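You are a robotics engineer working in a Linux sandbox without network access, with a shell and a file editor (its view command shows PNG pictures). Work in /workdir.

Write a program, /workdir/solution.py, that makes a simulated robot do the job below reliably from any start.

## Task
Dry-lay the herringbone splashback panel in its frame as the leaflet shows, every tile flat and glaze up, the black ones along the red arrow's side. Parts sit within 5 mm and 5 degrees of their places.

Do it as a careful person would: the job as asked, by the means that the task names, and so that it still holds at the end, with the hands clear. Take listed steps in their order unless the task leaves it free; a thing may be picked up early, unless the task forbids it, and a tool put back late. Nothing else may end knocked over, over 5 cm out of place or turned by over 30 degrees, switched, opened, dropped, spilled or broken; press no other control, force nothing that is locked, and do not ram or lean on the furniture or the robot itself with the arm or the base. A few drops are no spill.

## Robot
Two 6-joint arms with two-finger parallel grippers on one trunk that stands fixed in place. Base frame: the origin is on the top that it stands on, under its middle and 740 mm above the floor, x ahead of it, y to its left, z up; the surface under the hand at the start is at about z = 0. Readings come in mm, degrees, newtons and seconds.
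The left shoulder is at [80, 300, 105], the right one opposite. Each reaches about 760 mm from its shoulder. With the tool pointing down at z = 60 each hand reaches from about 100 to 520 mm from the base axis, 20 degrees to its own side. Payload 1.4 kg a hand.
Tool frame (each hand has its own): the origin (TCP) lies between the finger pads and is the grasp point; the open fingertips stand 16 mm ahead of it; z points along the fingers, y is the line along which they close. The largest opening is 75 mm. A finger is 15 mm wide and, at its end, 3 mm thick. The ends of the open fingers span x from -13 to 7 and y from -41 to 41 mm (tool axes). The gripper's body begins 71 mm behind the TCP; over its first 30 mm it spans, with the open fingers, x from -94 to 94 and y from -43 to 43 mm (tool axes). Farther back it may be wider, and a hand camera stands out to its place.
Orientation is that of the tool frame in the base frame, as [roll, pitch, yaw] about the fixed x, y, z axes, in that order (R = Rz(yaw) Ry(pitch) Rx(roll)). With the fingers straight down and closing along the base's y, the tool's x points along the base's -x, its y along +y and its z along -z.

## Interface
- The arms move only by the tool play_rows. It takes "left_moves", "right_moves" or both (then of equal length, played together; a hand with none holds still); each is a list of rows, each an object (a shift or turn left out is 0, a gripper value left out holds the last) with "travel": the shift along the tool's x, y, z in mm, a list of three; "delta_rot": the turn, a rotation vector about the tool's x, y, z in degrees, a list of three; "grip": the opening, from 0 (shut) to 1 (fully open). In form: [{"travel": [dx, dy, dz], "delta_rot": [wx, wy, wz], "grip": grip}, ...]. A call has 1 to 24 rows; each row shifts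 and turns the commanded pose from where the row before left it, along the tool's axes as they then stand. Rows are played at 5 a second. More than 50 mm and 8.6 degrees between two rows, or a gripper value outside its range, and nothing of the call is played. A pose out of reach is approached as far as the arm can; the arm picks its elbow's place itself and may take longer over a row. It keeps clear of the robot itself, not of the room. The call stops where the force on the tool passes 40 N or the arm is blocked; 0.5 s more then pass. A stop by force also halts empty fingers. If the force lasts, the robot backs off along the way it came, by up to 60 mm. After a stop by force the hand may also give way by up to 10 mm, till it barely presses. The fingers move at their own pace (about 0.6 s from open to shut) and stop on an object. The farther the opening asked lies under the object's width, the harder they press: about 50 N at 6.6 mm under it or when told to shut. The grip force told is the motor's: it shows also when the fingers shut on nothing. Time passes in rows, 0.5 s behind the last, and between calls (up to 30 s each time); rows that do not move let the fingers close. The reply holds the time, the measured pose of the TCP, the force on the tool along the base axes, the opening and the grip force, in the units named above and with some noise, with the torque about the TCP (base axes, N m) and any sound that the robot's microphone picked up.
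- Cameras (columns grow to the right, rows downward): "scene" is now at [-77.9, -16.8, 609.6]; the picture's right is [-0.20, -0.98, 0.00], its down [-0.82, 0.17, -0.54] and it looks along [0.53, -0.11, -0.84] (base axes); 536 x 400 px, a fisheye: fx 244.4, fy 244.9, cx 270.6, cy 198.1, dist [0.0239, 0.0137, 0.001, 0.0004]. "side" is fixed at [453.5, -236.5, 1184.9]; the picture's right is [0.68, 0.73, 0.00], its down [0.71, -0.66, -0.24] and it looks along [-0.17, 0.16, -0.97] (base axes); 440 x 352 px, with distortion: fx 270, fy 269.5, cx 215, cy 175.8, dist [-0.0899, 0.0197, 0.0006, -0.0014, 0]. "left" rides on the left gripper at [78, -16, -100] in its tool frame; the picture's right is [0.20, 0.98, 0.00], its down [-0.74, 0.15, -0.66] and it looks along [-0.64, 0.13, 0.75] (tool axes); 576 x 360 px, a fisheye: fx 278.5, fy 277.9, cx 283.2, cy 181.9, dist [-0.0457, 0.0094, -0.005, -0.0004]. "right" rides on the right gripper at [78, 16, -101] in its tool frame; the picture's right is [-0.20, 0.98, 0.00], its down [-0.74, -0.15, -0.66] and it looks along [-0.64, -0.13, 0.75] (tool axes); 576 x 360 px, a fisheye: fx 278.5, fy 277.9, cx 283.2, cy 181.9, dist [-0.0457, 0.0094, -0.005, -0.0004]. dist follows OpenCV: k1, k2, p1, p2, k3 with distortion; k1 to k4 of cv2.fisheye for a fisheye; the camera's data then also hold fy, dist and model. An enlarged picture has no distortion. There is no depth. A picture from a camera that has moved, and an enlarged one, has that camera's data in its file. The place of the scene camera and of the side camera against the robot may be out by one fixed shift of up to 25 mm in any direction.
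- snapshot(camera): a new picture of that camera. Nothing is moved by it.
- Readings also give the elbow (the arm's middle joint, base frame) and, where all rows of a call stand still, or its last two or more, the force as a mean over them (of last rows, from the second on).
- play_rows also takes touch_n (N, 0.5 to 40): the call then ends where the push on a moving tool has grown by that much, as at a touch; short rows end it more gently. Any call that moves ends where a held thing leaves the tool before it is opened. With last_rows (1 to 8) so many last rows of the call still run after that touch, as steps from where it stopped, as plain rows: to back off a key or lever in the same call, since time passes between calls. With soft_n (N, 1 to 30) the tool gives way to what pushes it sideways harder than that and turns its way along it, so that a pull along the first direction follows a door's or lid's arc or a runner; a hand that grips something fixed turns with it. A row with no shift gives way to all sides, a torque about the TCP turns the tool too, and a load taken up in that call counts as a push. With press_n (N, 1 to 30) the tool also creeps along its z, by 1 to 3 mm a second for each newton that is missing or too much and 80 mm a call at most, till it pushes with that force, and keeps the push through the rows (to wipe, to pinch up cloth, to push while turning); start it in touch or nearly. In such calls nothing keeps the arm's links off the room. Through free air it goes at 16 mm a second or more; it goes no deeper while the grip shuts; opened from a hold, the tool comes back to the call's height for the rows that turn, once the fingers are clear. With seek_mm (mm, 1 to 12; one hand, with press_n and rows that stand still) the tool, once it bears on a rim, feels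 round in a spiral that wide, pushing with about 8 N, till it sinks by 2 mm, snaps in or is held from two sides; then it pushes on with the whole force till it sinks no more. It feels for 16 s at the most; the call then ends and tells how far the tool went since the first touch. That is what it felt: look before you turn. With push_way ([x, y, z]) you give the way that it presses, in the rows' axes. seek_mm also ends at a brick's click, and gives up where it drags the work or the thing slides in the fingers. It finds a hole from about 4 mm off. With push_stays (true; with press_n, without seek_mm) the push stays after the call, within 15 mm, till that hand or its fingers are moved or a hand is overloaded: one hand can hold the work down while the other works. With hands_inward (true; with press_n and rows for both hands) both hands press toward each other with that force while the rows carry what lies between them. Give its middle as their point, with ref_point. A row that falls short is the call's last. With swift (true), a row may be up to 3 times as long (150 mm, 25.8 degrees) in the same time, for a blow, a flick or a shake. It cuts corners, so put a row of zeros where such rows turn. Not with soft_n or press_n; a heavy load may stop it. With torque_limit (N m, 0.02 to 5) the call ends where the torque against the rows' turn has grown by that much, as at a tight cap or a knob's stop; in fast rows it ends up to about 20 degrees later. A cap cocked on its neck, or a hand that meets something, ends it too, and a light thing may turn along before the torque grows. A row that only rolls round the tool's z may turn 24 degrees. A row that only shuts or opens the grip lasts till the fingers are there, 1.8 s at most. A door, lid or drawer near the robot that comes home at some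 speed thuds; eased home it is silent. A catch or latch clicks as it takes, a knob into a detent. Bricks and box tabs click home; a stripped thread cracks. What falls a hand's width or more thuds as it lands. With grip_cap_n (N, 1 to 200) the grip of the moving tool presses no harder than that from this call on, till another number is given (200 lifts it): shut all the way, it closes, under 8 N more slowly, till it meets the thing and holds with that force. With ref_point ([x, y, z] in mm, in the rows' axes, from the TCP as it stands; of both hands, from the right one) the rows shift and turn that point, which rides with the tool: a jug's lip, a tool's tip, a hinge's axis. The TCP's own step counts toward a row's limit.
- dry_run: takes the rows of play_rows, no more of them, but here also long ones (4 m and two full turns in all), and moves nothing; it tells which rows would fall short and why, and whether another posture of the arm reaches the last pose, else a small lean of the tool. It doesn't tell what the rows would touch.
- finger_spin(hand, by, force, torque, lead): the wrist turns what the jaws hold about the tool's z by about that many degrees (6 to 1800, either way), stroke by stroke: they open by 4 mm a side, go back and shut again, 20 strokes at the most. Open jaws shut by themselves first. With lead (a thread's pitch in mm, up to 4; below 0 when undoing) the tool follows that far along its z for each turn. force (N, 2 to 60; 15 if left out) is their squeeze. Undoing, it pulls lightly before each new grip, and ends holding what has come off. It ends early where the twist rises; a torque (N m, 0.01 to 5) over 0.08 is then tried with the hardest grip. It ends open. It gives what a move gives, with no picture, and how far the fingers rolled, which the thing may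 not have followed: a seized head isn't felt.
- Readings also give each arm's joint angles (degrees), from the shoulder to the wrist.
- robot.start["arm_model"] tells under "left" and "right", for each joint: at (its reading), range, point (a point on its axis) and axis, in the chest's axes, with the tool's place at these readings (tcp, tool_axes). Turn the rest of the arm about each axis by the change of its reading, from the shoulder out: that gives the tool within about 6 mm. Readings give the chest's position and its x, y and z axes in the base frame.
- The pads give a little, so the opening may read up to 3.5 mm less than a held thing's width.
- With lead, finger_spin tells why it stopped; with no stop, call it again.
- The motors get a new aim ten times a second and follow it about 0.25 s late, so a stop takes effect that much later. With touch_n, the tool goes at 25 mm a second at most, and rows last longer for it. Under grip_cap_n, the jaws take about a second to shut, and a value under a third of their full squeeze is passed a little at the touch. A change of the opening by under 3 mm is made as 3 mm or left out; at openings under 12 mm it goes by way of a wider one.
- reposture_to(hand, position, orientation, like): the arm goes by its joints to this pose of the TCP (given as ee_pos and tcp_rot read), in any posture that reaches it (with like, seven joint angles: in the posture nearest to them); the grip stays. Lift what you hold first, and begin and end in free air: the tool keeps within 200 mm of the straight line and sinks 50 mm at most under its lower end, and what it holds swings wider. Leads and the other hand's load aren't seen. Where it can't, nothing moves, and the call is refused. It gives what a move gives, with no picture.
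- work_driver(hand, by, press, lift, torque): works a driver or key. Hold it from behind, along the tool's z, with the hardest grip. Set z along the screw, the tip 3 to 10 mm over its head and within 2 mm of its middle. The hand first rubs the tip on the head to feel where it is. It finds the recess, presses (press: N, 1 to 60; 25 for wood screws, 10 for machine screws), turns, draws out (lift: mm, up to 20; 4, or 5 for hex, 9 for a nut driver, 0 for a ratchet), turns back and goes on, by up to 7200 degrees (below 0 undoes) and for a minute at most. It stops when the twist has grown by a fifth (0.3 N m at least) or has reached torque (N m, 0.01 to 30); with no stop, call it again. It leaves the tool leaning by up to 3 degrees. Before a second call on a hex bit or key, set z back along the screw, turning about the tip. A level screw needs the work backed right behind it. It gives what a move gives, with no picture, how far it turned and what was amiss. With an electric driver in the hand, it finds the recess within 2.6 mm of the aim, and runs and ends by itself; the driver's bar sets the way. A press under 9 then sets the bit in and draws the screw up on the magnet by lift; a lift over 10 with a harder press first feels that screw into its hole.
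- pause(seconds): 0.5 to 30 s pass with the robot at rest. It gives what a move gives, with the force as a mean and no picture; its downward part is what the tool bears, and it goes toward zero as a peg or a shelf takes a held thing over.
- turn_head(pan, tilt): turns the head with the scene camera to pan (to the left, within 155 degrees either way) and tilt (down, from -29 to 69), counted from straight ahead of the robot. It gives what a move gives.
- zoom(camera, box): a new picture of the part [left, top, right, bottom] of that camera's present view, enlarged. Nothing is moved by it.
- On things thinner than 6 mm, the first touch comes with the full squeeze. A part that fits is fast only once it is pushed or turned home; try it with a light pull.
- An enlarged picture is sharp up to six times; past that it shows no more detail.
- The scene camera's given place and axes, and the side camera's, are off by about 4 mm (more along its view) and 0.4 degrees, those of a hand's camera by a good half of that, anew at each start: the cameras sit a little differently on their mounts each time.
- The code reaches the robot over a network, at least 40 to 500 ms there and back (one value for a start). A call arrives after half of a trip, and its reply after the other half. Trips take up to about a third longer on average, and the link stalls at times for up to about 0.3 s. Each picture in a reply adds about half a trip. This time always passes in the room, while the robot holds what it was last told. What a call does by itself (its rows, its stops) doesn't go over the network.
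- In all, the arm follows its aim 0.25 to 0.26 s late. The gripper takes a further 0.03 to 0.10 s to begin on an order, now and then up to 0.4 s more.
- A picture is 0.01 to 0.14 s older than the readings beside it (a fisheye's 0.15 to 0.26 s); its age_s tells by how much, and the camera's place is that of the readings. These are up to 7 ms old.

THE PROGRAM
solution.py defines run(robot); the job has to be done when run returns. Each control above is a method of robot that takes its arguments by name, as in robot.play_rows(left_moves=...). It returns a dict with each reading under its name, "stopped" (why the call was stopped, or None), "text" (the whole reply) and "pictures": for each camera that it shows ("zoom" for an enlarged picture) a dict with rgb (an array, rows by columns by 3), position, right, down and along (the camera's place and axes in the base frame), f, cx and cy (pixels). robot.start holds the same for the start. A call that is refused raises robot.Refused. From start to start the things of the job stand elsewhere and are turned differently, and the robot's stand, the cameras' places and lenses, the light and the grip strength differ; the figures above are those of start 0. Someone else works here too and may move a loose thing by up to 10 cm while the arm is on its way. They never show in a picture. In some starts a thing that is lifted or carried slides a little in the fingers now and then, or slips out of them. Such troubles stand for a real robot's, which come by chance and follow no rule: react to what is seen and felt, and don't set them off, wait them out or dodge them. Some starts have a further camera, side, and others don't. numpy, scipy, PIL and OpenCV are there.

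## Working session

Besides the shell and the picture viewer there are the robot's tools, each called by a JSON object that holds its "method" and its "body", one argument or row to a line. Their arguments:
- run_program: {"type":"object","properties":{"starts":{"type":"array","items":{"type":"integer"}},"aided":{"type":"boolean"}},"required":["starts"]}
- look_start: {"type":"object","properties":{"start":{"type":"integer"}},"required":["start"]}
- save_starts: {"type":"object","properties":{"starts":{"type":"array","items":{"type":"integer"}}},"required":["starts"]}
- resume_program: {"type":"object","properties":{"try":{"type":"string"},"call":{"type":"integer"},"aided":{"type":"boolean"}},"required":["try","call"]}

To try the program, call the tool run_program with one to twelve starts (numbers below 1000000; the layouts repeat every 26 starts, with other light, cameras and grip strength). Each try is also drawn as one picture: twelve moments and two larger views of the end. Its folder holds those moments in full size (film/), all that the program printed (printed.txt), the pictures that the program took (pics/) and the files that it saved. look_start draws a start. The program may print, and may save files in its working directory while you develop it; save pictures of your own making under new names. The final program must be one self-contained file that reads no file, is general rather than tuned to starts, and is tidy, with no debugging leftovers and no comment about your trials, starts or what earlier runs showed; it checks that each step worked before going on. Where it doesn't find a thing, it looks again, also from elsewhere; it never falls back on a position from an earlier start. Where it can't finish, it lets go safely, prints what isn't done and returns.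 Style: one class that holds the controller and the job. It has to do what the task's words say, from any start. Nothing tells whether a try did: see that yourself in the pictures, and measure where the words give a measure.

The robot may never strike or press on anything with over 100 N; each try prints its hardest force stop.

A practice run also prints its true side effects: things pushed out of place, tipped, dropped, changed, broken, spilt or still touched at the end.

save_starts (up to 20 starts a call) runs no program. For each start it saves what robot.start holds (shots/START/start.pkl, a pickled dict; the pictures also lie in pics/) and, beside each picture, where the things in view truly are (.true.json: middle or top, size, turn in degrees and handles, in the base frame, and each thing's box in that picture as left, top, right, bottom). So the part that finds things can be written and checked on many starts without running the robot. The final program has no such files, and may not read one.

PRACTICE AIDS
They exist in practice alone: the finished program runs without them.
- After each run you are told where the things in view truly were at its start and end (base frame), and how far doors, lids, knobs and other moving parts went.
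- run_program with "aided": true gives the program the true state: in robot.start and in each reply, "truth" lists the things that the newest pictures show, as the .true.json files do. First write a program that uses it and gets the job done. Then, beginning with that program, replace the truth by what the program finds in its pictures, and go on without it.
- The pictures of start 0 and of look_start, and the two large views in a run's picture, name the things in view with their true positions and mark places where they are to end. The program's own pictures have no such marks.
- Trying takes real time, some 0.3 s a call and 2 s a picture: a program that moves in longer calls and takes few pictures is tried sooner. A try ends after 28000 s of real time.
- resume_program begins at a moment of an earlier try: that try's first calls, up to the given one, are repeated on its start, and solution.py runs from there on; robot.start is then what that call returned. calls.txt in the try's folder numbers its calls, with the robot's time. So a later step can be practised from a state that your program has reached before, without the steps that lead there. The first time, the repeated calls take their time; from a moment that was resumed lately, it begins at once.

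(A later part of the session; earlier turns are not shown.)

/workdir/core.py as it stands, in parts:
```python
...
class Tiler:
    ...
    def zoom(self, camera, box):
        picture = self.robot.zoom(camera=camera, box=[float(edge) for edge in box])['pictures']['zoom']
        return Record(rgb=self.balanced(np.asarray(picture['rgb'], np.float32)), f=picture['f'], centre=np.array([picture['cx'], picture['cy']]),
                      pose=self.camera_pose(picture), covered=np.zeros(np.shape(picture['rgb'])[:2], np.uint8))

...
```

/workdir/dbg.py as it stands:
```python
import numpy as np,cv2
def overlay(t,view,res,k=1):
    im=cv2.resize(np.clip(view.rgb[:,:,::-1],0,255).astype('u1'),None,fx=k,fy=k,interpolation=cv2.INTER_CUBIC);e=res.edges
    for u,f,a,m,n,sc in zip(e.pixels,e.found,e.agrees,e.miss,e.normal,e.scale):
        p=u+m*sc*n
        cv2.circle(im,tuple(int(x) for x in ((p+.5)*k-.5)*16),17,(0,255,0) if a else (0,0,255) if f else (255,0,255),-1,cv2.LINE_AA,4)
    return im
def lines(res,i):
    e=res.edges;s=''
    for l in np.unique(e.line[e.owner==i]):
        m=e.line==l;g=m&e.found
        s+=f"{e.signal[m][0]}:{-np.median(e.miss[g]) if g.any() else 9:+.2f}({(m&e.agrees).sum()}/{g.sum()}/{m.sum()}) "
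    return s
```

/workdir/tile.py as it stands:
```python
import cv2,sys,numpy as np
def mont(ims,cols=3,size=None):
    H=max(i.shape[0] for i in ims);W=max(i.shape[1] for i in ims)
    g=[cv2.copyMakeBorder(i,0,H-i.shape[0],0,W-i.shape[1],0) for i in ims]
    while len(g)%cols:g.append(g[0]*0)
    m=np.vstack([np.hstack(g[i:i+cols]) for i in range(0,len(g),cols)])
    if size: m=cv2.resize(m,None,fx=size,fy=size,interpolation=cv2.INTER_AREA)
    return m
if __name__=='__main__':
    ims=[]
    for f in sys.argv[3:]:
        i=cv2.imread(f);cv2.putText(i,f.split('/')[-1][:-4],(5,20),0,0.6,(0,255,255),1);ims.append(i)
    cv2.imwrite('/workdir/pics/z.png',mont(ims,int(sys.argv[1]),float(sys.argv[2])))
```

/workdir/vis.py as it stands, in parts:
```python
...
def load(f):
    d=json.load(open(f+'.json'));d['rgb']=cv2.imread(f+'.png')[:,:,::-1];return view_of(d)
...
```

```bash
cd /workdir && cat runs/014_start18/log.txt | cut -c1-260; ls runs/014_start18 | head -50
```

```text
survey 2
-> frame (325.2,-53.0,-0.0|0.3) missing {'green', 'white'} gre(264.3,312.1,0.0|109.5) blu(499.3,-170.2,0.0|70.4) gre(344.5,179.0,0.0|91.8) gre(361.4,490.3,0.0|49.4) whi(423.8,-380.9,0.0|0.8) blu(510.6,133.9,0.0|-1.8) gre(118.3,85.8,0.0|-4.1) whi(197.1,-277.8,0
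search 11 <function Tiler.run.
  calibrate 11 right
    look 19 r tr=1 d[6.0 1.0 1.8|-0.6 -1.5 -0.0] sd[0.3 0.4 0.6] n=221/228
    look 21 r tr=1 d[2.6 -2.1 0.1|0.1 -0.0 0.2] sd[0.7 0.4 0.6] n=179/180
  look 23 r tr=1 d[1.6 -0.4 -1.7|-0.1 0.3 -0.0] sd[3.2 3.  1.2] n=70/70
  calibrate 24 left
    look 37 l tr=1 d[5.0 -1.7 0.8|-1.6 -0.9 -1.5] sd[1.2 0.7 0.3] n=250/268
    look 39 l tr=1 d[4.5 -7.2 -2.1|0.8 -0.5 0.0] sd[0.2 0.3 0.3] n=324/335
  look 41 l tr=1 d[-0.2 1.6 1.3|-1.0 -0.8 -0.2] sd[2.3 2.6 1.6] n=74/74
  look 44 r tr=1 d[-0.2 -0.5 -0.2|0.1 -0.0 -0.1] sd[2.6 2.9 1.9] n=33/33
-> frame (325.2,-53.0,-0.0|0.3) missing set() gre(264.3,311.1,0.0|109.7) blu(499.4,-169.7,0.0|70.1) gre(344.6,179.2,-0.0|91.7) gre(361.2,490.9,0.0|49.3) whi(423.2,-381.6,0.0|1.3) blu(510.7,134.1,0.0|-1.7) gre(118.2,84.6,-0.0|-4.2) whi(197.1,-277.8,0.0|135.3) b
=== 44 t=77 black tile (column 1, row 1)
pick 44 left black(409.8,294.0,-0.0|146.4) (409.8,294.0,-0.0|-33.6) 0
  look 47 l tr=1 d[-0.5 -0.3 1.8|-0.1 -0.3 0.1] sd[0.9 0.8 0.7] n=182/213 foc=0.59 (409.2,294.0,-0.0|-33.4) moved[-0.6 -0.0 -0.0|0.0 0.0 0.2] est-true [ 3.2 -3.  -0. ] 0.6
  settle 48+1 ok=1 miss[0.8 -0.2 1.4|0.1 0.0 -0.1] lead[0.9 -0.5 -1.7|-0.2 0.2 0.1] F[-7.   0.  -0.5]
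  settle 49+2 ok=1 miss[-0.4 0.8 0.4|0.1 0.0 0.2] lead[-0.3 -0.0 -1.2|-0.0 0.2 0.1] F[-0.5  0.7  1.5]
  look 52 l tr=1 d[0.2 -0.3 -0.6|-0.1 0.1 0.1] sd[0.9 0.9 0.4] n=115/144 foc=0.51 (410.9,294.1,-0.0|-36.2) moved[1.7 0.1 0.0|-0.0 -0.0 -2.7] est-true [ 4.9 -2.9 -0. ] -2.2
  settle 52+9 ok=0 miss[-0.3 -0.3 1.0|0.0 -0.2 -0.2] lead[0.7 0.2 0.0|0.0 -0.2 0.1] F[-0.1 -0.2  0.4]
  look 62 l tr=1 d[0.1 -0.7 -0.1|-0.1 0.1 -0.3] sd[0.8 0.9 0.4] n=123/159 foc=0.48 (410.8,294.4,0.0|-36.3) moved[-0.1 0.3 0.0|-0.0 -0.0 -0.2] est-true [ 4.8 -2.6  0. ] -2.3
  settle 62+2 ok=1 miss[-0.3 -0.2 0.5|-0.2 0.2 -0.0] lead[0.3 0.3 1.9|-0.0 -0.1 0.1] F[1.3 1.1 0.6]
  look 65 l tr=1 d[0.2 0.2 -0.1|0.0 -0.1 0.1] sd[0.7 0.8 0.4] n=133/157 foc=0.61 (410.6,292.9,0.0|-34.9) moved[-0.2 -1.5 0.0|-0.0 -0.0 1.4] est-true [ 4.6 -4.1  0. ] -0.9
  opening 0.0 -> 20.8
  look 68 l tr=1 d[-0.2 -0.1 0.1|0.0 -0.1 -0.1] sd[0.7 0.8 0.5] n=147/158 foc=0.86 (414.9,292.6,4.5|-36.1 t7.4) moved[3.6 -2.5 -7.8|-4.3 -6.4 -1.2] est-true [ 7.  -3.8 -7.6] -0.1
lay 70 left black tile (column 1, row 1) (428.9,50.9,9.8|-89.7)
   !! 71 None [('left hand out of reach, approached as far as the arm can', 'row 12 (row 12: joint 4 at its end (1 is at the shoulder); short by 11.0 mm and 0.0 degrees)')]
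   !! 72 None [('left hand out of reach, approached as far as the arm can', 'row 1 (row 1: joint 4 at its end (1 is at the shoulder); short by 14.0 mm and 1.0 degrees)')]
   !! 73 None [('left hand out of reach, approached as far as the arm can', 'row 1 (row 1: joint 4 at its end (1 is at the shoulder); short by 13.0 mm and 0.0 degrees)')]
  look 74 l tr=1 d[0.2 -3.7 -2.3|0.3 -0.1 0.0] sd[0.2 0.1 0.3] n=290/304 foc=1.00 (410.6,49.9,36.0|-90.6 t4.3) moved[-1.4 -2.8 -2.7|-3.9 -0.3 -0.6] est-true [ 5.5 -4.5 -9. ] -0.6
   !! 75 None [('left hand out of reach, approached as far as the arm can', 'row 1 (row 1: joint 4 at its end (1 is at the shoulder); short by 7.0 mm and 2.0 degrees)')]
   !! 76 None [('left hand out of reach, approached as far as the arm can', 'row 3 (row 3: joint 4 at its end (1 is at the shoulder); short by 5.0 mm and 1.0 degrees)')]
   !! 77 None [('left hand out of reach, approached as far as the arm can', 'row 2 (row 2: joint 4 at its end (1 is at the shoulder); short by 5.0 mm and 1.0 degrees)')]
   !! 78 None [('left hand out of reach, approached as far as the arm can', 'row 1 (row 1: joint 4 at its end (1 is at the shoulder); short by 4.0 mm and 1.0 degrees)')]
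   !! 79 None [('left hand out of reach, approached as far as the arm can', 'row 2 (row 2: joint 4 at its end (1 is at the shoulder); short by 4.0 mm and 1.0 degrees)')]
   !! 80 None [('left hand out of reach, approached as far as the arm can', 'row 1 (row 1: joint 4 at its end (1 is at the shoulder); short by 4.0 mm and 1.0 degrees)')]
   !! 81 None [('left hand out of reach, approached as far as the arm can', 'row 1 (row 1: joint 4 at its end (1 is at the shoulder); short by 3.0 mm and 1.0 degrees)')]
   !! 82 None [('left hand out of reach, approached as far as the arm can', 'row 1 (row 1: joint 4 at its end (1 is at the shoulder); short by 4.0 mm and 1.0 degrees)')]
   !! 83 None [('left hand out of reach, approached as far as the arm can', 'row 1 (row 1: joint 4 at its end (1 is at the shoulder); short by 3.0 mm and 1.0 degrees)')]
   !! 84 None [('left hand out of reach, approached as far as the arm can', 'row 1 (row 1: joint 4 at its end (1 is at the shoulder); short by 4.0 mm and 1.0 degrees)')]
  settle 75+9 ok=0 miss[5.3 -6.7 4.3|1.6 1.4 0.6] lead[0.0 0.0 0.0|0.0 0.0 0.0] F[-1.4  0.9 -0.3]
   !! 85 None [('left hand out of reach, approached as far as the arm can', 'row 2 (row 2: joint 4 at its end (1 is at the shoulder); short by 4.0 mm and 1.0 degrees)')]
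   !! 87 None [('left hand out of reach, approached as far as the arm can', 'row 1 (row 1: joint 4 at its end (1 is at the shoulder); short by 4.0 mm and 1.0 degrees)')]
   !! 88 None [('left hand out of reach, approached as far as the arm can', 'row 2 (row 2: joint 4 at its end (1 is at the shoulder); short by 5.0 mm and 1.0 degrees)')]
   !! 89 None [('left hand out of reach, approached as far as the arm can', 'row 2 (row 2: joint 4 at its end (1 is at the shoulder); short by 4.0 mm and 1.0 degrees)')]
  settle 84+5 ok=0 miss[3.7 -4.8 1.7|0.8 0.9 0.5] lead[0.0 0.0 0.0|0.0 0.0 0.0] F[-0.3  0.7 -0.3]
   !! 90 None [('left hand out of reach, approached as far as the arm can', 'row 2 (row 2: joint 4 at its end (1 is at the shoulder); short by 5.0 mm and 1.0 degrees)')]
   !! 91 None [('left hand out of reach, approached as far as the arm can', 'row 2 (row 2: joint 4 at its end (1 is at the shoulder); short by 5.0 mm and 1.0 degrees)')]
   !! 92 None [('left hand out of reach, approached as far as the arm can', 'row 2 (row 2: joint 4 at its end (1 is at the shoulder); short by 4.0 mm and 1.0 degrees)')]
   !! 93 None [('left hand out of reach, approached as far as the arm can', 'row 2 (row 2: joint 4 at its end (1 is at the shoulder); short by 5.0 mm and 1.0 degrees)')]
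   !! 94 None [('left hand out of reach, approached as far as the arm can', 'row 2 (row 2: joint 4 at its end (1 is at the shoulder); short by 4.0 mm and 1.0 degrees)')]
  settle 89+5 ok=0 miss[3.9 -2.4 2.6|0.8 0.9 0.5] lead[0.0 0.0 0.0|0.0 0.0 0.0] F[-2.  -0.7 -0.5]
  guide 94 left (104.2,103.4,10.5|-90.0) 0.9
   !! 96 None [('left hand out of reach, approached as far as the arm can', 'row 1 (row 1: joint 4 at its end (1 is at the shoulder); short by 4.0 mm and 1.0 degrees)')]
   !! 97 None [('left hand out of reach, approached as far as the arm can', 'row 1 (row 1: joint 4 at its end (1 is at the shoulder); short by 4.0 mm and 1.0 degrees)')]
   !! 98 None [('left hand out of reach, approached as far as the arm can', 'row 1 (row 1: joint 4 at its end (1 is at the shoulder); short by 3.0 mm and 1.0 degrees)')]
   !! 99 None [('left hand out of reach, approached as far as the arm can', 'row 1 (row 1: joint 4 at its end (1 is at the shoulder); short by 4.0 mm and 1.0 degrees)')]
   !! 100 None [('left hand out of reach, approached as far as the arm can', 'row 1 (row 1: joint 4 at its end (1 is at the shoulder); short by 3.0 mm and 1.0 degrees)')]
   !! 101 None [('left hand out of reach, approached as far as the arm can', 'row 1 (row 1: joint 4 at its end (1 is at the shoulder); short by 4.0 mm and 1.0 degrees)')]
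   !! 102 None [('left hand out of reach, approached as far as the arm can', 'row 1 (row 1: joint 4 at its end (1 is at the shoulder); short by 3.0 mm and 1.0 degrees)')]
   !! 103 None [('left hand out of reach, approached as far as the arm can', 'row 1 (row 1: joint 4 at its end (1 is at the shoulder); short by 4.0 mm and 1.0 degrees)')]
    settle 94+9 ok=0 miss[3.3 -3.5 1.0|0.7 0.8 0.3] lead[0.0 0.0 0.0|0.0 0.0 0.0] F[-8.4  7.1 -0.1]
    look 104 l tr=1 d[0.1 -0.5 -0.4|-0.1 -0.0 0.0] sd[0.2 0.1 0.3] n=185/207 foc=0.71 (424.5,56.0,18.9|-89.9 t8.8) moved[-1.5 1.9 9.4|9.5 0.5 0.2] est-true [ 6.5 -2.2 -0.2] -0.9
    settle 104+9 ok=0 miss[1.3 -4.1 -1.1|-0.4 -0.1 0.0] lead[7.0 -7.0 -6.3|-2.7 -1.0 -0.4] F[-1.6 -1.6  4.4]
    look 114 l tr=1 d[-0.8 1.4 0.8|0.5 0.2 -0.1] sd[0.2 0.1 0.3] n=194/229 foc=0.89 (424.8,61.4,21.7|-89.0 t6.9) moved[-2.6 6.3 10.1|6.5 0.1 0.7] est-true [5.9 1.5 8.6] 0.0
    settle 114+9 ok=0 miss[2.0 -10.0 -10.0|0.0 0.1 0.0] lead[6.8 -7.3 -7.5|-2.4 -1.0 -0.4] F[-0.1 -2.1  6.5]
    look 124 l tr=1 d[-0.3 0.4 0.6|0.1 0.0 0.1] sd[0.2 0.1 0.3] n=228/262 foc=0.97 (424.9,63.5,21.7|-89.2 t4.3) moved[-2.0 2.6 1.2|4.4 0.1 0.5] est-true [5.9 3.9 7.7] 0.8
  -> [12.9 15.1]
  look 126 l tr=1 d[0.3 -0.3 -0.6|-0.1 -0.1 -0.0] sd[0.2 0.1 0.3] n=232/293 foc=0.72 (434.4,55.7,28.7|-89.6 t3.5) moved[-1.4 -2.8 -2.3|0.5 0.0 0.1] est-true [6.3 1.3 6.7] 0.4
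  guide 127 left (100.0,100.0,27.8|-90.0) 1.5
    settle 127+2 ok=1 miss[0.2 -0.3 0.6|0.1 0.0 -0.2] lead[0.9 0.7 1.2|0.1 0.0 -0.2] F[-2.   1.3 -1.8]
    look 130 l tr=1 d[0.0 0.5 0.3|0.1 -0.2 0.1] sd[0.2 0.1 0.3] n=263/310 foc=0.93 (422.5,49.9,30.0|-89.3 t1.8) moved[-2.0 2.1 2.8|1.8 -0.0 0.3] est-true [5.5 3.7 9. ] 0.7
    settle 130+3 ok=1 miss[0.6 -0.1 -0.5|0.1 -0.0 0.0] lead[1.9 1.8 0.1|0.2 -0.4 -0.4] F[-0.1 -0.7 -1.4]
    look 134 l tr=1 d[-0.8 -0.3 0.4|-0.0 -0.2 -0.0] sd[0.2 0.1 0.3] n=253/310 foc=0.89 (421.5,49.5,31.6|-89.5 t2.0) moved[-2.6 2.0 3.2|2.1 -0.2 0.2] est-true [ 5.5  6.2 11.6] 1.5
    settle 134+2 ok=1 miss[0.1 0.3 0.6|-0.2 0.1 -0.1] lead[1.3 2.8 0.8|-0.1 -0.2 -0.3] F[ 2.5 -1.9 -1.5]
    look 137 l tr=1 d[0.3 -0.4 -0.2|0.1 0.1 -0.1] sd[0.2 0.1 0.3] n=256/307 foc=0.96 (422.9,49.5,27.6|-90.0 t1.0) moved[-1.7 2.3 0.4|-1.2 0.1 -0.4] est-true [ 5.9  8.7 11.6] 1.0
    settle 137+7 ok=1 miss[0.4 -0.1 0.4|-0.1 -0.2 -0.0] lead[0.3 0.9 0.5|-0.0 -0.4 -0.5] F[ 0.   0.  -2.1]
    look 145 l tr=1 d[0.6 1.9 0.3|0.0 -0.2 0.3] sd[0.2 0.1 0.3] n=249/304 foc=0.93 (423.0,49.1,27.7|-89.6 t0.4) moved[-1.3 1.5 0.3|-0.5 -0.3 0.1] est-true [ 5.   8.1 11.7] 0.4
  -> [1.9 0.3]
  settle 145+5 ok=0 miss[-0.2 -0.8 -1.4|-0.0 -0.1 -0.1] lead[1.0 1.3 -6.8|0.6 0.4 -0.3] F[-3.4  2.1 -0.3]
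  settle 150+5 ok=0 miss[-0.3 -0.5 -3.6|-0.1 0.1 -0.1] lead[0.6 0.2 -7.0|0.1 0.6 -0.6] F[ 2.7 -1.3  1. ]
  settle 155+5 ok=0 miss[-0.4 0.6 -7.5|0.2 0.1 0.2] lead[-0.9 3.2 -4.9|0.6 0.5 -0.0] F[ 2.6 -1.   1. ]
  settle 160+5 ok=0 miss[-1.2 -1.0 -7.3|0.0 0.3 -0.1] lead[-0.4 1.8 -7.4|0.8 0.7 -0.6] F[ 7.7 -6.6  2.6]
  guide 165 left (104.2,103.4,20.8|-90.0) 0.9
    settle 165+9 ok=0 miss[-0.3 -0.8 -2.3|0.1 0.1 0.2] lead[-1.2 1.0 -7.2|0.4 1.1 -0.4] F[ 0.9 -0.7 -0.4]
    look 175 l tr=1 d[-0.1 -0.8 -0.3|0.2 0.2 -0.1] sd[0.2 0.1 0.3] n=250/296 foc=0.93 (427.2,44.6,16.1|-90.3 t5.0) moved[-2.0 -7.1 -7.0|-4.9 -0.0 -0.4] est-true [6.2 3.3 4.1] 0.7
    settle 175+9 ok=0 miss[0.0 1.4 -1.5|0.2 0.2 0.2] lead[1.9 2.7 -2.5|0.5 -0.0 -0.2] F[-2.2  3.1 -3.7]
    look 185 l tr=1 d[-0.5 -1.2 -0.4|-0.0 0.1 -0.1] sd[0.2 0.1 0.3] n=234/286 foc=1.00 (427.9,42.7,15.4|-89.8 t3.3) moved[-1.1 -6.7 -7.0|-3.0 -0.2 0.0] est-true [ 5.8 -3.9 -2.6] 0.2
    settle 185+9 ok=0 miss[-0.1 -0.1 -2.0|-0.0 0.1 -0.0] lead[0.5 2.1 -3.6|0.7 -0.1 -0.5] F[-2.8  4.2 -2.9]
    look 195 l tr=1 d[1.2 1.0 -0.1|0.0 0.1 0.2] sd[0.2 0.1 0.3] n=238/285 foc=0.84 (428.5,53.8,19.3|-89.5 t7.6) moved[-0.5 2.8 -3.6|-7.7 -0.0 0.2] est-true [ 6.5 -0.1 -6.8] 0.5
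  -> [3.4 5.3]
  look 197 l tr=1 d[-0.1 -1.2 0.1|-0.0 -0.2 -0.1] sd[0.2 0.1 0.3] n=293/347 foc=0.85 (427.5,57.2,41.0|-89.8 t13.7) moved[-2.0 3.3 1.1|-6.0 -0.4 -0.3] est-true [ 6.5  4.1 -5.3] 0.2
   !! 198 None [('left hand out of reach, approached as far as the arm can', 'row 2 (row 2: joint 4 at its end (1 is at the shoulder); short by 4.0 mm and 2.0 degrees)')]
  guide 198 left (100.0,100.0,27.8|-90.0) 1.5
    settle 198+9 ok=0 miss[0.1 -14.5 0.0|15.9 0.2 -0.1] lead[4.5 -7.1 2.4|4.0 0.9 0.3] F[ 3.2 -2.8  0.4]
    look 208 l tr=1 d[-0.8 -0.5 -0.3|0.2 0.0 -0.1] sd[0.2 0.1 0.3] n=260/319 foc=0.84 (421.9,58.6,35.4|-90.6 t4.1) moved[-2.8 4.4 9.8|11.9 0.4 -1.0] est-true [6.  7.1 4.3] -0.6
    settle 208+9 ok=0 miss[0.1 -1.5 -0.1|10.0 -0.0 0.2] lead[2.6 -8.0 1.5|3.8 0.6 0.5] F[ 0.5 -0.1 -0.9]
    look 218 l tr=1 d[-0.5 0.1 0.6|0.2 -0.2 0.0] sd[0.2 0.1 0.4] n=259/313 foc=0.81 (422.0,43.7,32.1|-88.9 t0.3) moved[-2.7 -2.0 5.8|10.3 -0.1 1.1] est-true [5.  4.6 9.1] 0.1
    settle 218+9 ok=0 miss[0.0 -1.6 -0.2|8.4 -0.1 -0.1] lead[3.8 -6.9 2.2|4.0 0.6 0.3] F[ 2.2 -1.5 -1.3]
    look 228 l tr=1 d[-0.2 0.2 0.1|-0.0 -0.1 -0.0] sd[0.2 0.1 0.3] n=271/314 foc=0.97 (422.3,51.4,30.4|-89.6 t6.8) moved[-2.3 4.6 2.9|1.5 0.1 0.0] est-true [5.3 9.4 9.3] 0.4
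    settle 228+9 ok=0 miss[0.2 -1.7 -1.9|8.3 0.1 -0.1] lead[5.0 -7.2 -4.9|3.5 0.6 -0.0] F[ 0.7 -2.   2.8]
    look 238 l tr=1 d[-0.2 -0.0 0.5|0.1 -0.1 0.1] sd[0.2 0.1 0.3] n=258/301 foc=0.96 (422.5,47.9,30.0|-89.6 t7.3) moved[-2.0 0.6 1.3|1.0 -0.1 0.1] est-true [5.5 9.9 9.9] 0.4
  -> [2.3 8.7]
  settle 238+5 ok=0 miss[-0.2 -0.5 -6.5|5.0 -0.0 0.1] lead[4.0 -6.9 -7.3|3.6 1.0 0.1] F[-2.1  1.1  2.5]
  settle 243+5 ok=0 miss[-0.6 -1.2 -9.3|5.9 0.3 -0.0] lead[2.5 -6.1 -7.5|3.8 1.5 -0.0] F[ 1.4 -2.4  2.4]
  settle 248+5 ok=0 miss[-0.8 -1.8 -16.7|6.4 0.2 -0.1] lead[0.5 -6.0 -5.8|4.2 2.0 0.3] F[-3.4  0.8  1.5]
  settle 253+5 ok=0 miss[1.5 -1.5 -19.5|10.2 -0.4 -0.1] lead[6.8 -1.3 -8.3|4.9 0.4 0.4] F[-0.3 -1.4  1.8]
  guide 258 left (104.2,103.4,21.8|-90.0) 0.9
    settle 258+9 ok=0 miss[-0.5 -2.9 -9.5|9.6 1.8 -0.2] lead[-6.0 -7.2 -7.4|3.9 3.0 0.3] F[ 2.8 -0.5  1.4]
    look 268 l tr=1 d[1.1 1.5 0.1|0.3 -0.2 0.3] sd[0.3 0.2 0.4] n=249/291 foc=0.71 (429.0,53.5,30.5|-88.8 t9.2) moved[-0.7 1.9 0.5|0.7 -0.2 0.6] est-true [ 4.7 10.8  9.4] 0.2
    settle 268+9 ok=0 miss[0.7 -3.5 -8.8|8.4 2.6 -0.2] lead[-2.8 -7.4 -7.5|4.1 2.8 0.1] F[ 5.  -3.6  1.8]
    look 278 l tr=1 d[-0.6 -0.1 0.5|0.1 -0.1 0.0] sd[0.2 0.2 0.3] n=258/306 foc=0.84 (425.8,43.8,23.0|-91.0 t15.1) moved[-2.9 -8.7 -6.5|-6.3 -1.1 -2.0] est-true [4.3 2.9 2.7] -1.0
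    settle 278+9 ok=0 miss[-0.0 0.0 -0.5|9.3 -0.2 -0.2] lead[4.6 -6.3 1.0|4.1 0.5 0.4] F[-6.3  2.6 -2.4]
    look 288 l tr=1 d[-0.8 -0.8 -0.0|0.2 0.0 -0.1] sd[0.2 0.1 0.4] n=260/302 foc=0.88 (426.2,46.7,21.5|-90.6 t10.9) moved[-2.6 -0.9 -0.4|-1.5 -0.1 -1.1] est-true [4.2 3.2 2.4] -2.6
  -> [5.3 9.5]
TROUBLE 289 the black tile does not go into its place
frame (325.2,-53.0,-0.0|0.3)
L0019.jpg
L0021.jpg
L0023.jpg
L0037.jpg
L0039.jpg
L0041.jpg
L0044.jpg
L0047.jpg
L0052.jpg
L0062.jpg
L0065.jpg
L0068.jpg
L0074.jpg
L0104.jpg
L0114.jpg
L0124.jpg
L0126.jpg
L0130.jpg
L0134.jpg
L0137.jpg
L0145.jpg
L0175.jpg
L0185.jpg
L0195.jpg
L0197.jpg
L0208.jpg
L0218.jpg
L0228.jpg
L0238.jpg
L0268.jpg
L0278.jpg
L0288.jpg
S0044.pkl
calls.txt
film
film.png
log.txt
pics
printed.txt
solution.py
```

```bash
cd /workdir && r=runs/014_start18; python3 tile.py 3 0.8 $r/L0047.jpg $r/L0052.jpg $r/L0068.jpg $r/L0074.jpg $r/L0104.jpg $r/L0145.jpg; sed -n 68,76p $r/calls.txt | cut -c1-300; python3 - <<'EOF'
import pickle
d=pickle.load(open('/workdir/shots/18/start.pkl','rb'))
print(d['arm_model']['left']['range'], d['arm_model']['left']['at'])
EOF
```

```text
68 104.0 s zoom
69 105.6 s play_rows
70 106.6 s play_rows
71 109.8 s play_rows
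72 110.8 s play_rows
73 111.9 s play_rows
74 112.1 s zoom
75 113.3 s play_rows
76 114.7 s play_rows
[[-148.0, 173.0], [-88.0, 118.0], [0.0, 0.0], [2.0, 175.0], [-88.0, 88.0], [2.0, 178.0], [-118.0, 118.0]] [0.36, 25.8, 0.0, 75.66, 80.01, 89.83, 0.33]
```

View /workdir/pics/z.png

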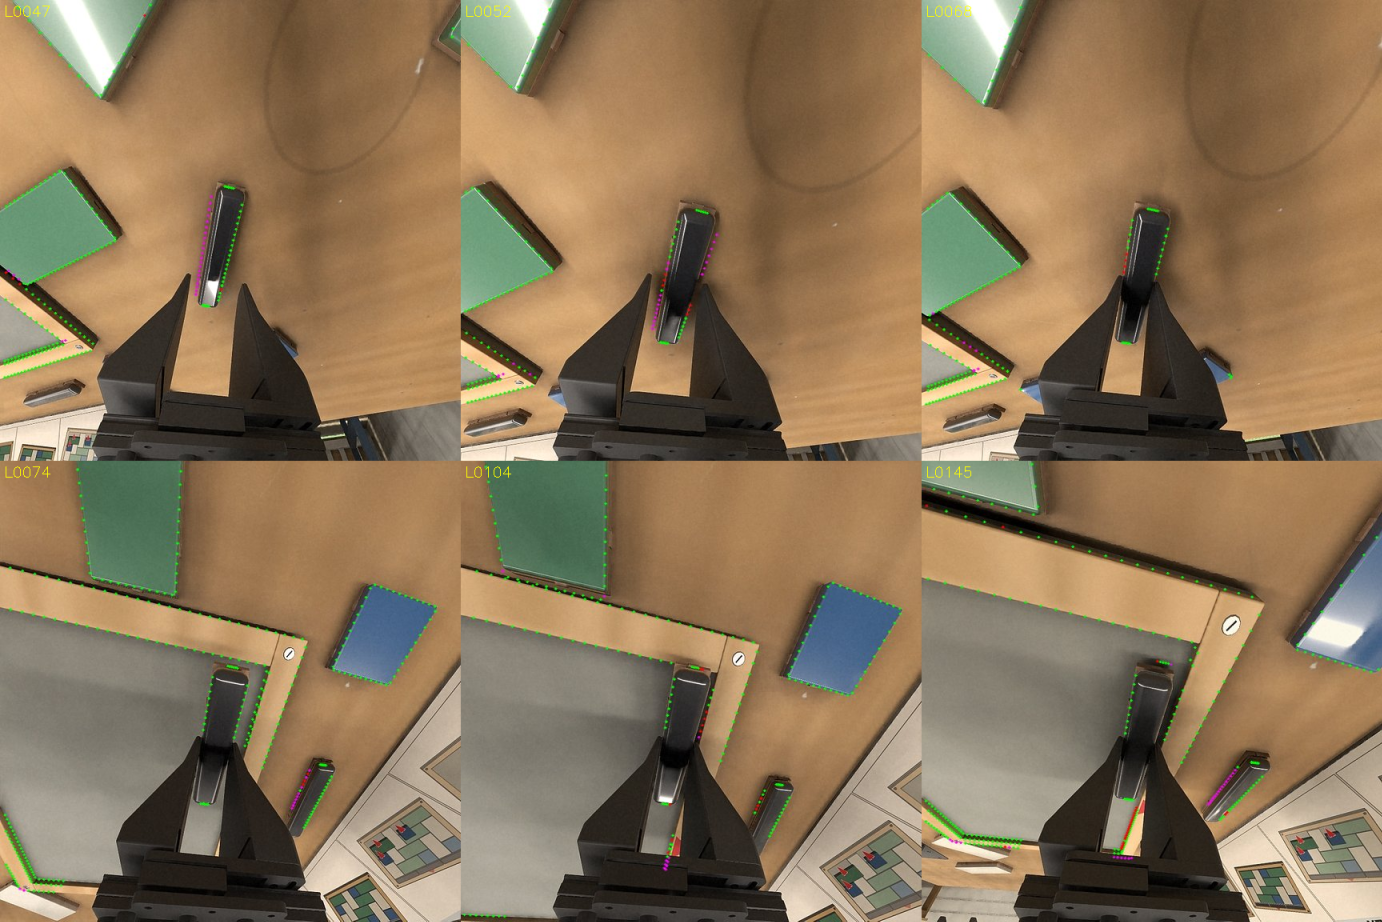

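```bash
cd /workdir && r=runs/014_start18; ls $r/pics | head -30 | tr '\n' ' '; python3 - <<'EOF'
import cv2,glob,numpy as np
from tile import mont
fs=sorted(glob.glob('/workdir/runs/014_start18/pics/*zoom*.png'));print(len(fs),fs[:3],cv2.imread(fs[-1]).shape)
EOF
```

```text
000_left.json 000_left.png 000_right.json 000_right.png 000_scene.json 000_scene.png 000_side.json 000_side.png 002_scene.json 002_scene.png 006_zoom.json 006_zoom.png 007_zoom.json 007_zoom.png 008_zoom.json 008_zoom.png 009_zoom.json 009_zoom.png 010_zoom.json 010_zoom.png 011_zoom.json 011_zoom.png 012_zoom.json 012_zoom.png 017_zoom.json 017_zoom.png 020_zoom.json 020_zoom.png 022_zoom.json 022_zoom.png 48 ['/workdir/runs/014_start18/pics/006_zoom.png', '/workdir/runs/014_start18/pics/007_zoom.png', '/workdir/runs/014_start18/pics/008_zoom.png'] (576, 576, 3)
```

```bash
cd /workdir && r=runs/014_start18; ls $r/pics/*zoom.png | xargs -n1 basename | tr '\n' ' '; python3 - <<'EOF'
import cv2,glob,numpy as np
from tile import mont
ims=[]
for n,(x,y) in ((47,(280,305)),(52,(290,340)),(68,(285,340)),(74,(280,340)),(145,(285,340)),(74,(385,420))):
    i=cv2.imread(f'/workdir/runs/014_start18/pics/{n:03d}_zoom.png')
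    c=i[y-110:y+110,x-55:x+55];c=(255*(c/255.)**0.7).astype('u1')
    ims.append(cv2.resize(c,None,fx=4,fy=4,interpolation=cv2.INTER_CUBIC))
cv2.imwrite('/workdir/pics/z.png',mont(ims,6,0.62))
EOF
```

```text
006_zoom.png 007_zoom.png 008_zoom.png 009_zoom.png 010_zoom.png 011_zoom.png 012_zoom.png 017_zoom.png 020_zoom.png 022_zoom.png 023_zoom.png 026_zoom.png 028_zoom.png 033_zoom.png 035_zoom.png 037_zoom.png 040_zoom.png 042_zoom.png 045_zoom.png 046_zoom.png 049_zoom.png 052_zoom.png 055_zoom.png 059_zoom.png 065_zoom.png 077_zoom.png 080_zoom.png 084_zoom.png 091_zoom.png 125_zoom.png 137_zoom.png 148_zoom.png 150_zoom.png 154_zoom.png 159_zoom.png 162_zoom.png 171_zoom.png 203_zoom.png 214_zoom.png 225_zoom.png 227_zoom.png 239_zoom.png 250_zoom.png 261_zoom.png 271_zoom.png 303_zoom.png 314_zoom.png 325_zoom.png [ WARN:0@0.018] global loadsave.cpp:275 findDecoder imread_('/workdir/runs/014_start18/pics/047_zoom.png'): can't open/read file: check file path/integrity
Traceback (most recent call last):
  File "<stdin>", line 6, in <module>
TypeError: 'NoneType' object is not subscriptable
```

```bash
cd /workdir && cat >> dbg.py <<'EOF'
import glob
def picof(run,call):
    calls=[int(l.split()[0]) for l in open(f'{run}/calls.txt') if l.split()[-1]=='zoom' and l.split()[0].isdigit()]
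    fs=sorted(glob.glob(f'{run}/pics/*zoom.png'),key=lambda f:int(f.split('/')[-1].split('_')[0]))
    return fs[calls.index(call)]
EOF
python3 - <<'EOF'
import cv2,glob,numpy as np
from tile import mont
from dbg import picof
ims=[]
for n,(x,y) in ((47,(280,305)),(52,(290,340)),(68,(285,340)),(74,(280,340)),(145,(285,340)),(74,(385,420))):
    i=cv2.imread(picof('runs/014_start18',n))
    c=i[y-110:y+110,x-45:x+45];c=(255*(c/255.)**0.7).astype('u1')
    ims.append(cv2.resize(c,None,fx=4,fy=4,interpolation=cv2.INTER_CUBIC))
cv2.imwrite('/workdir/pics/z.png',mont(ims,6,0.8))
EOF
```

```text
(no output)
```

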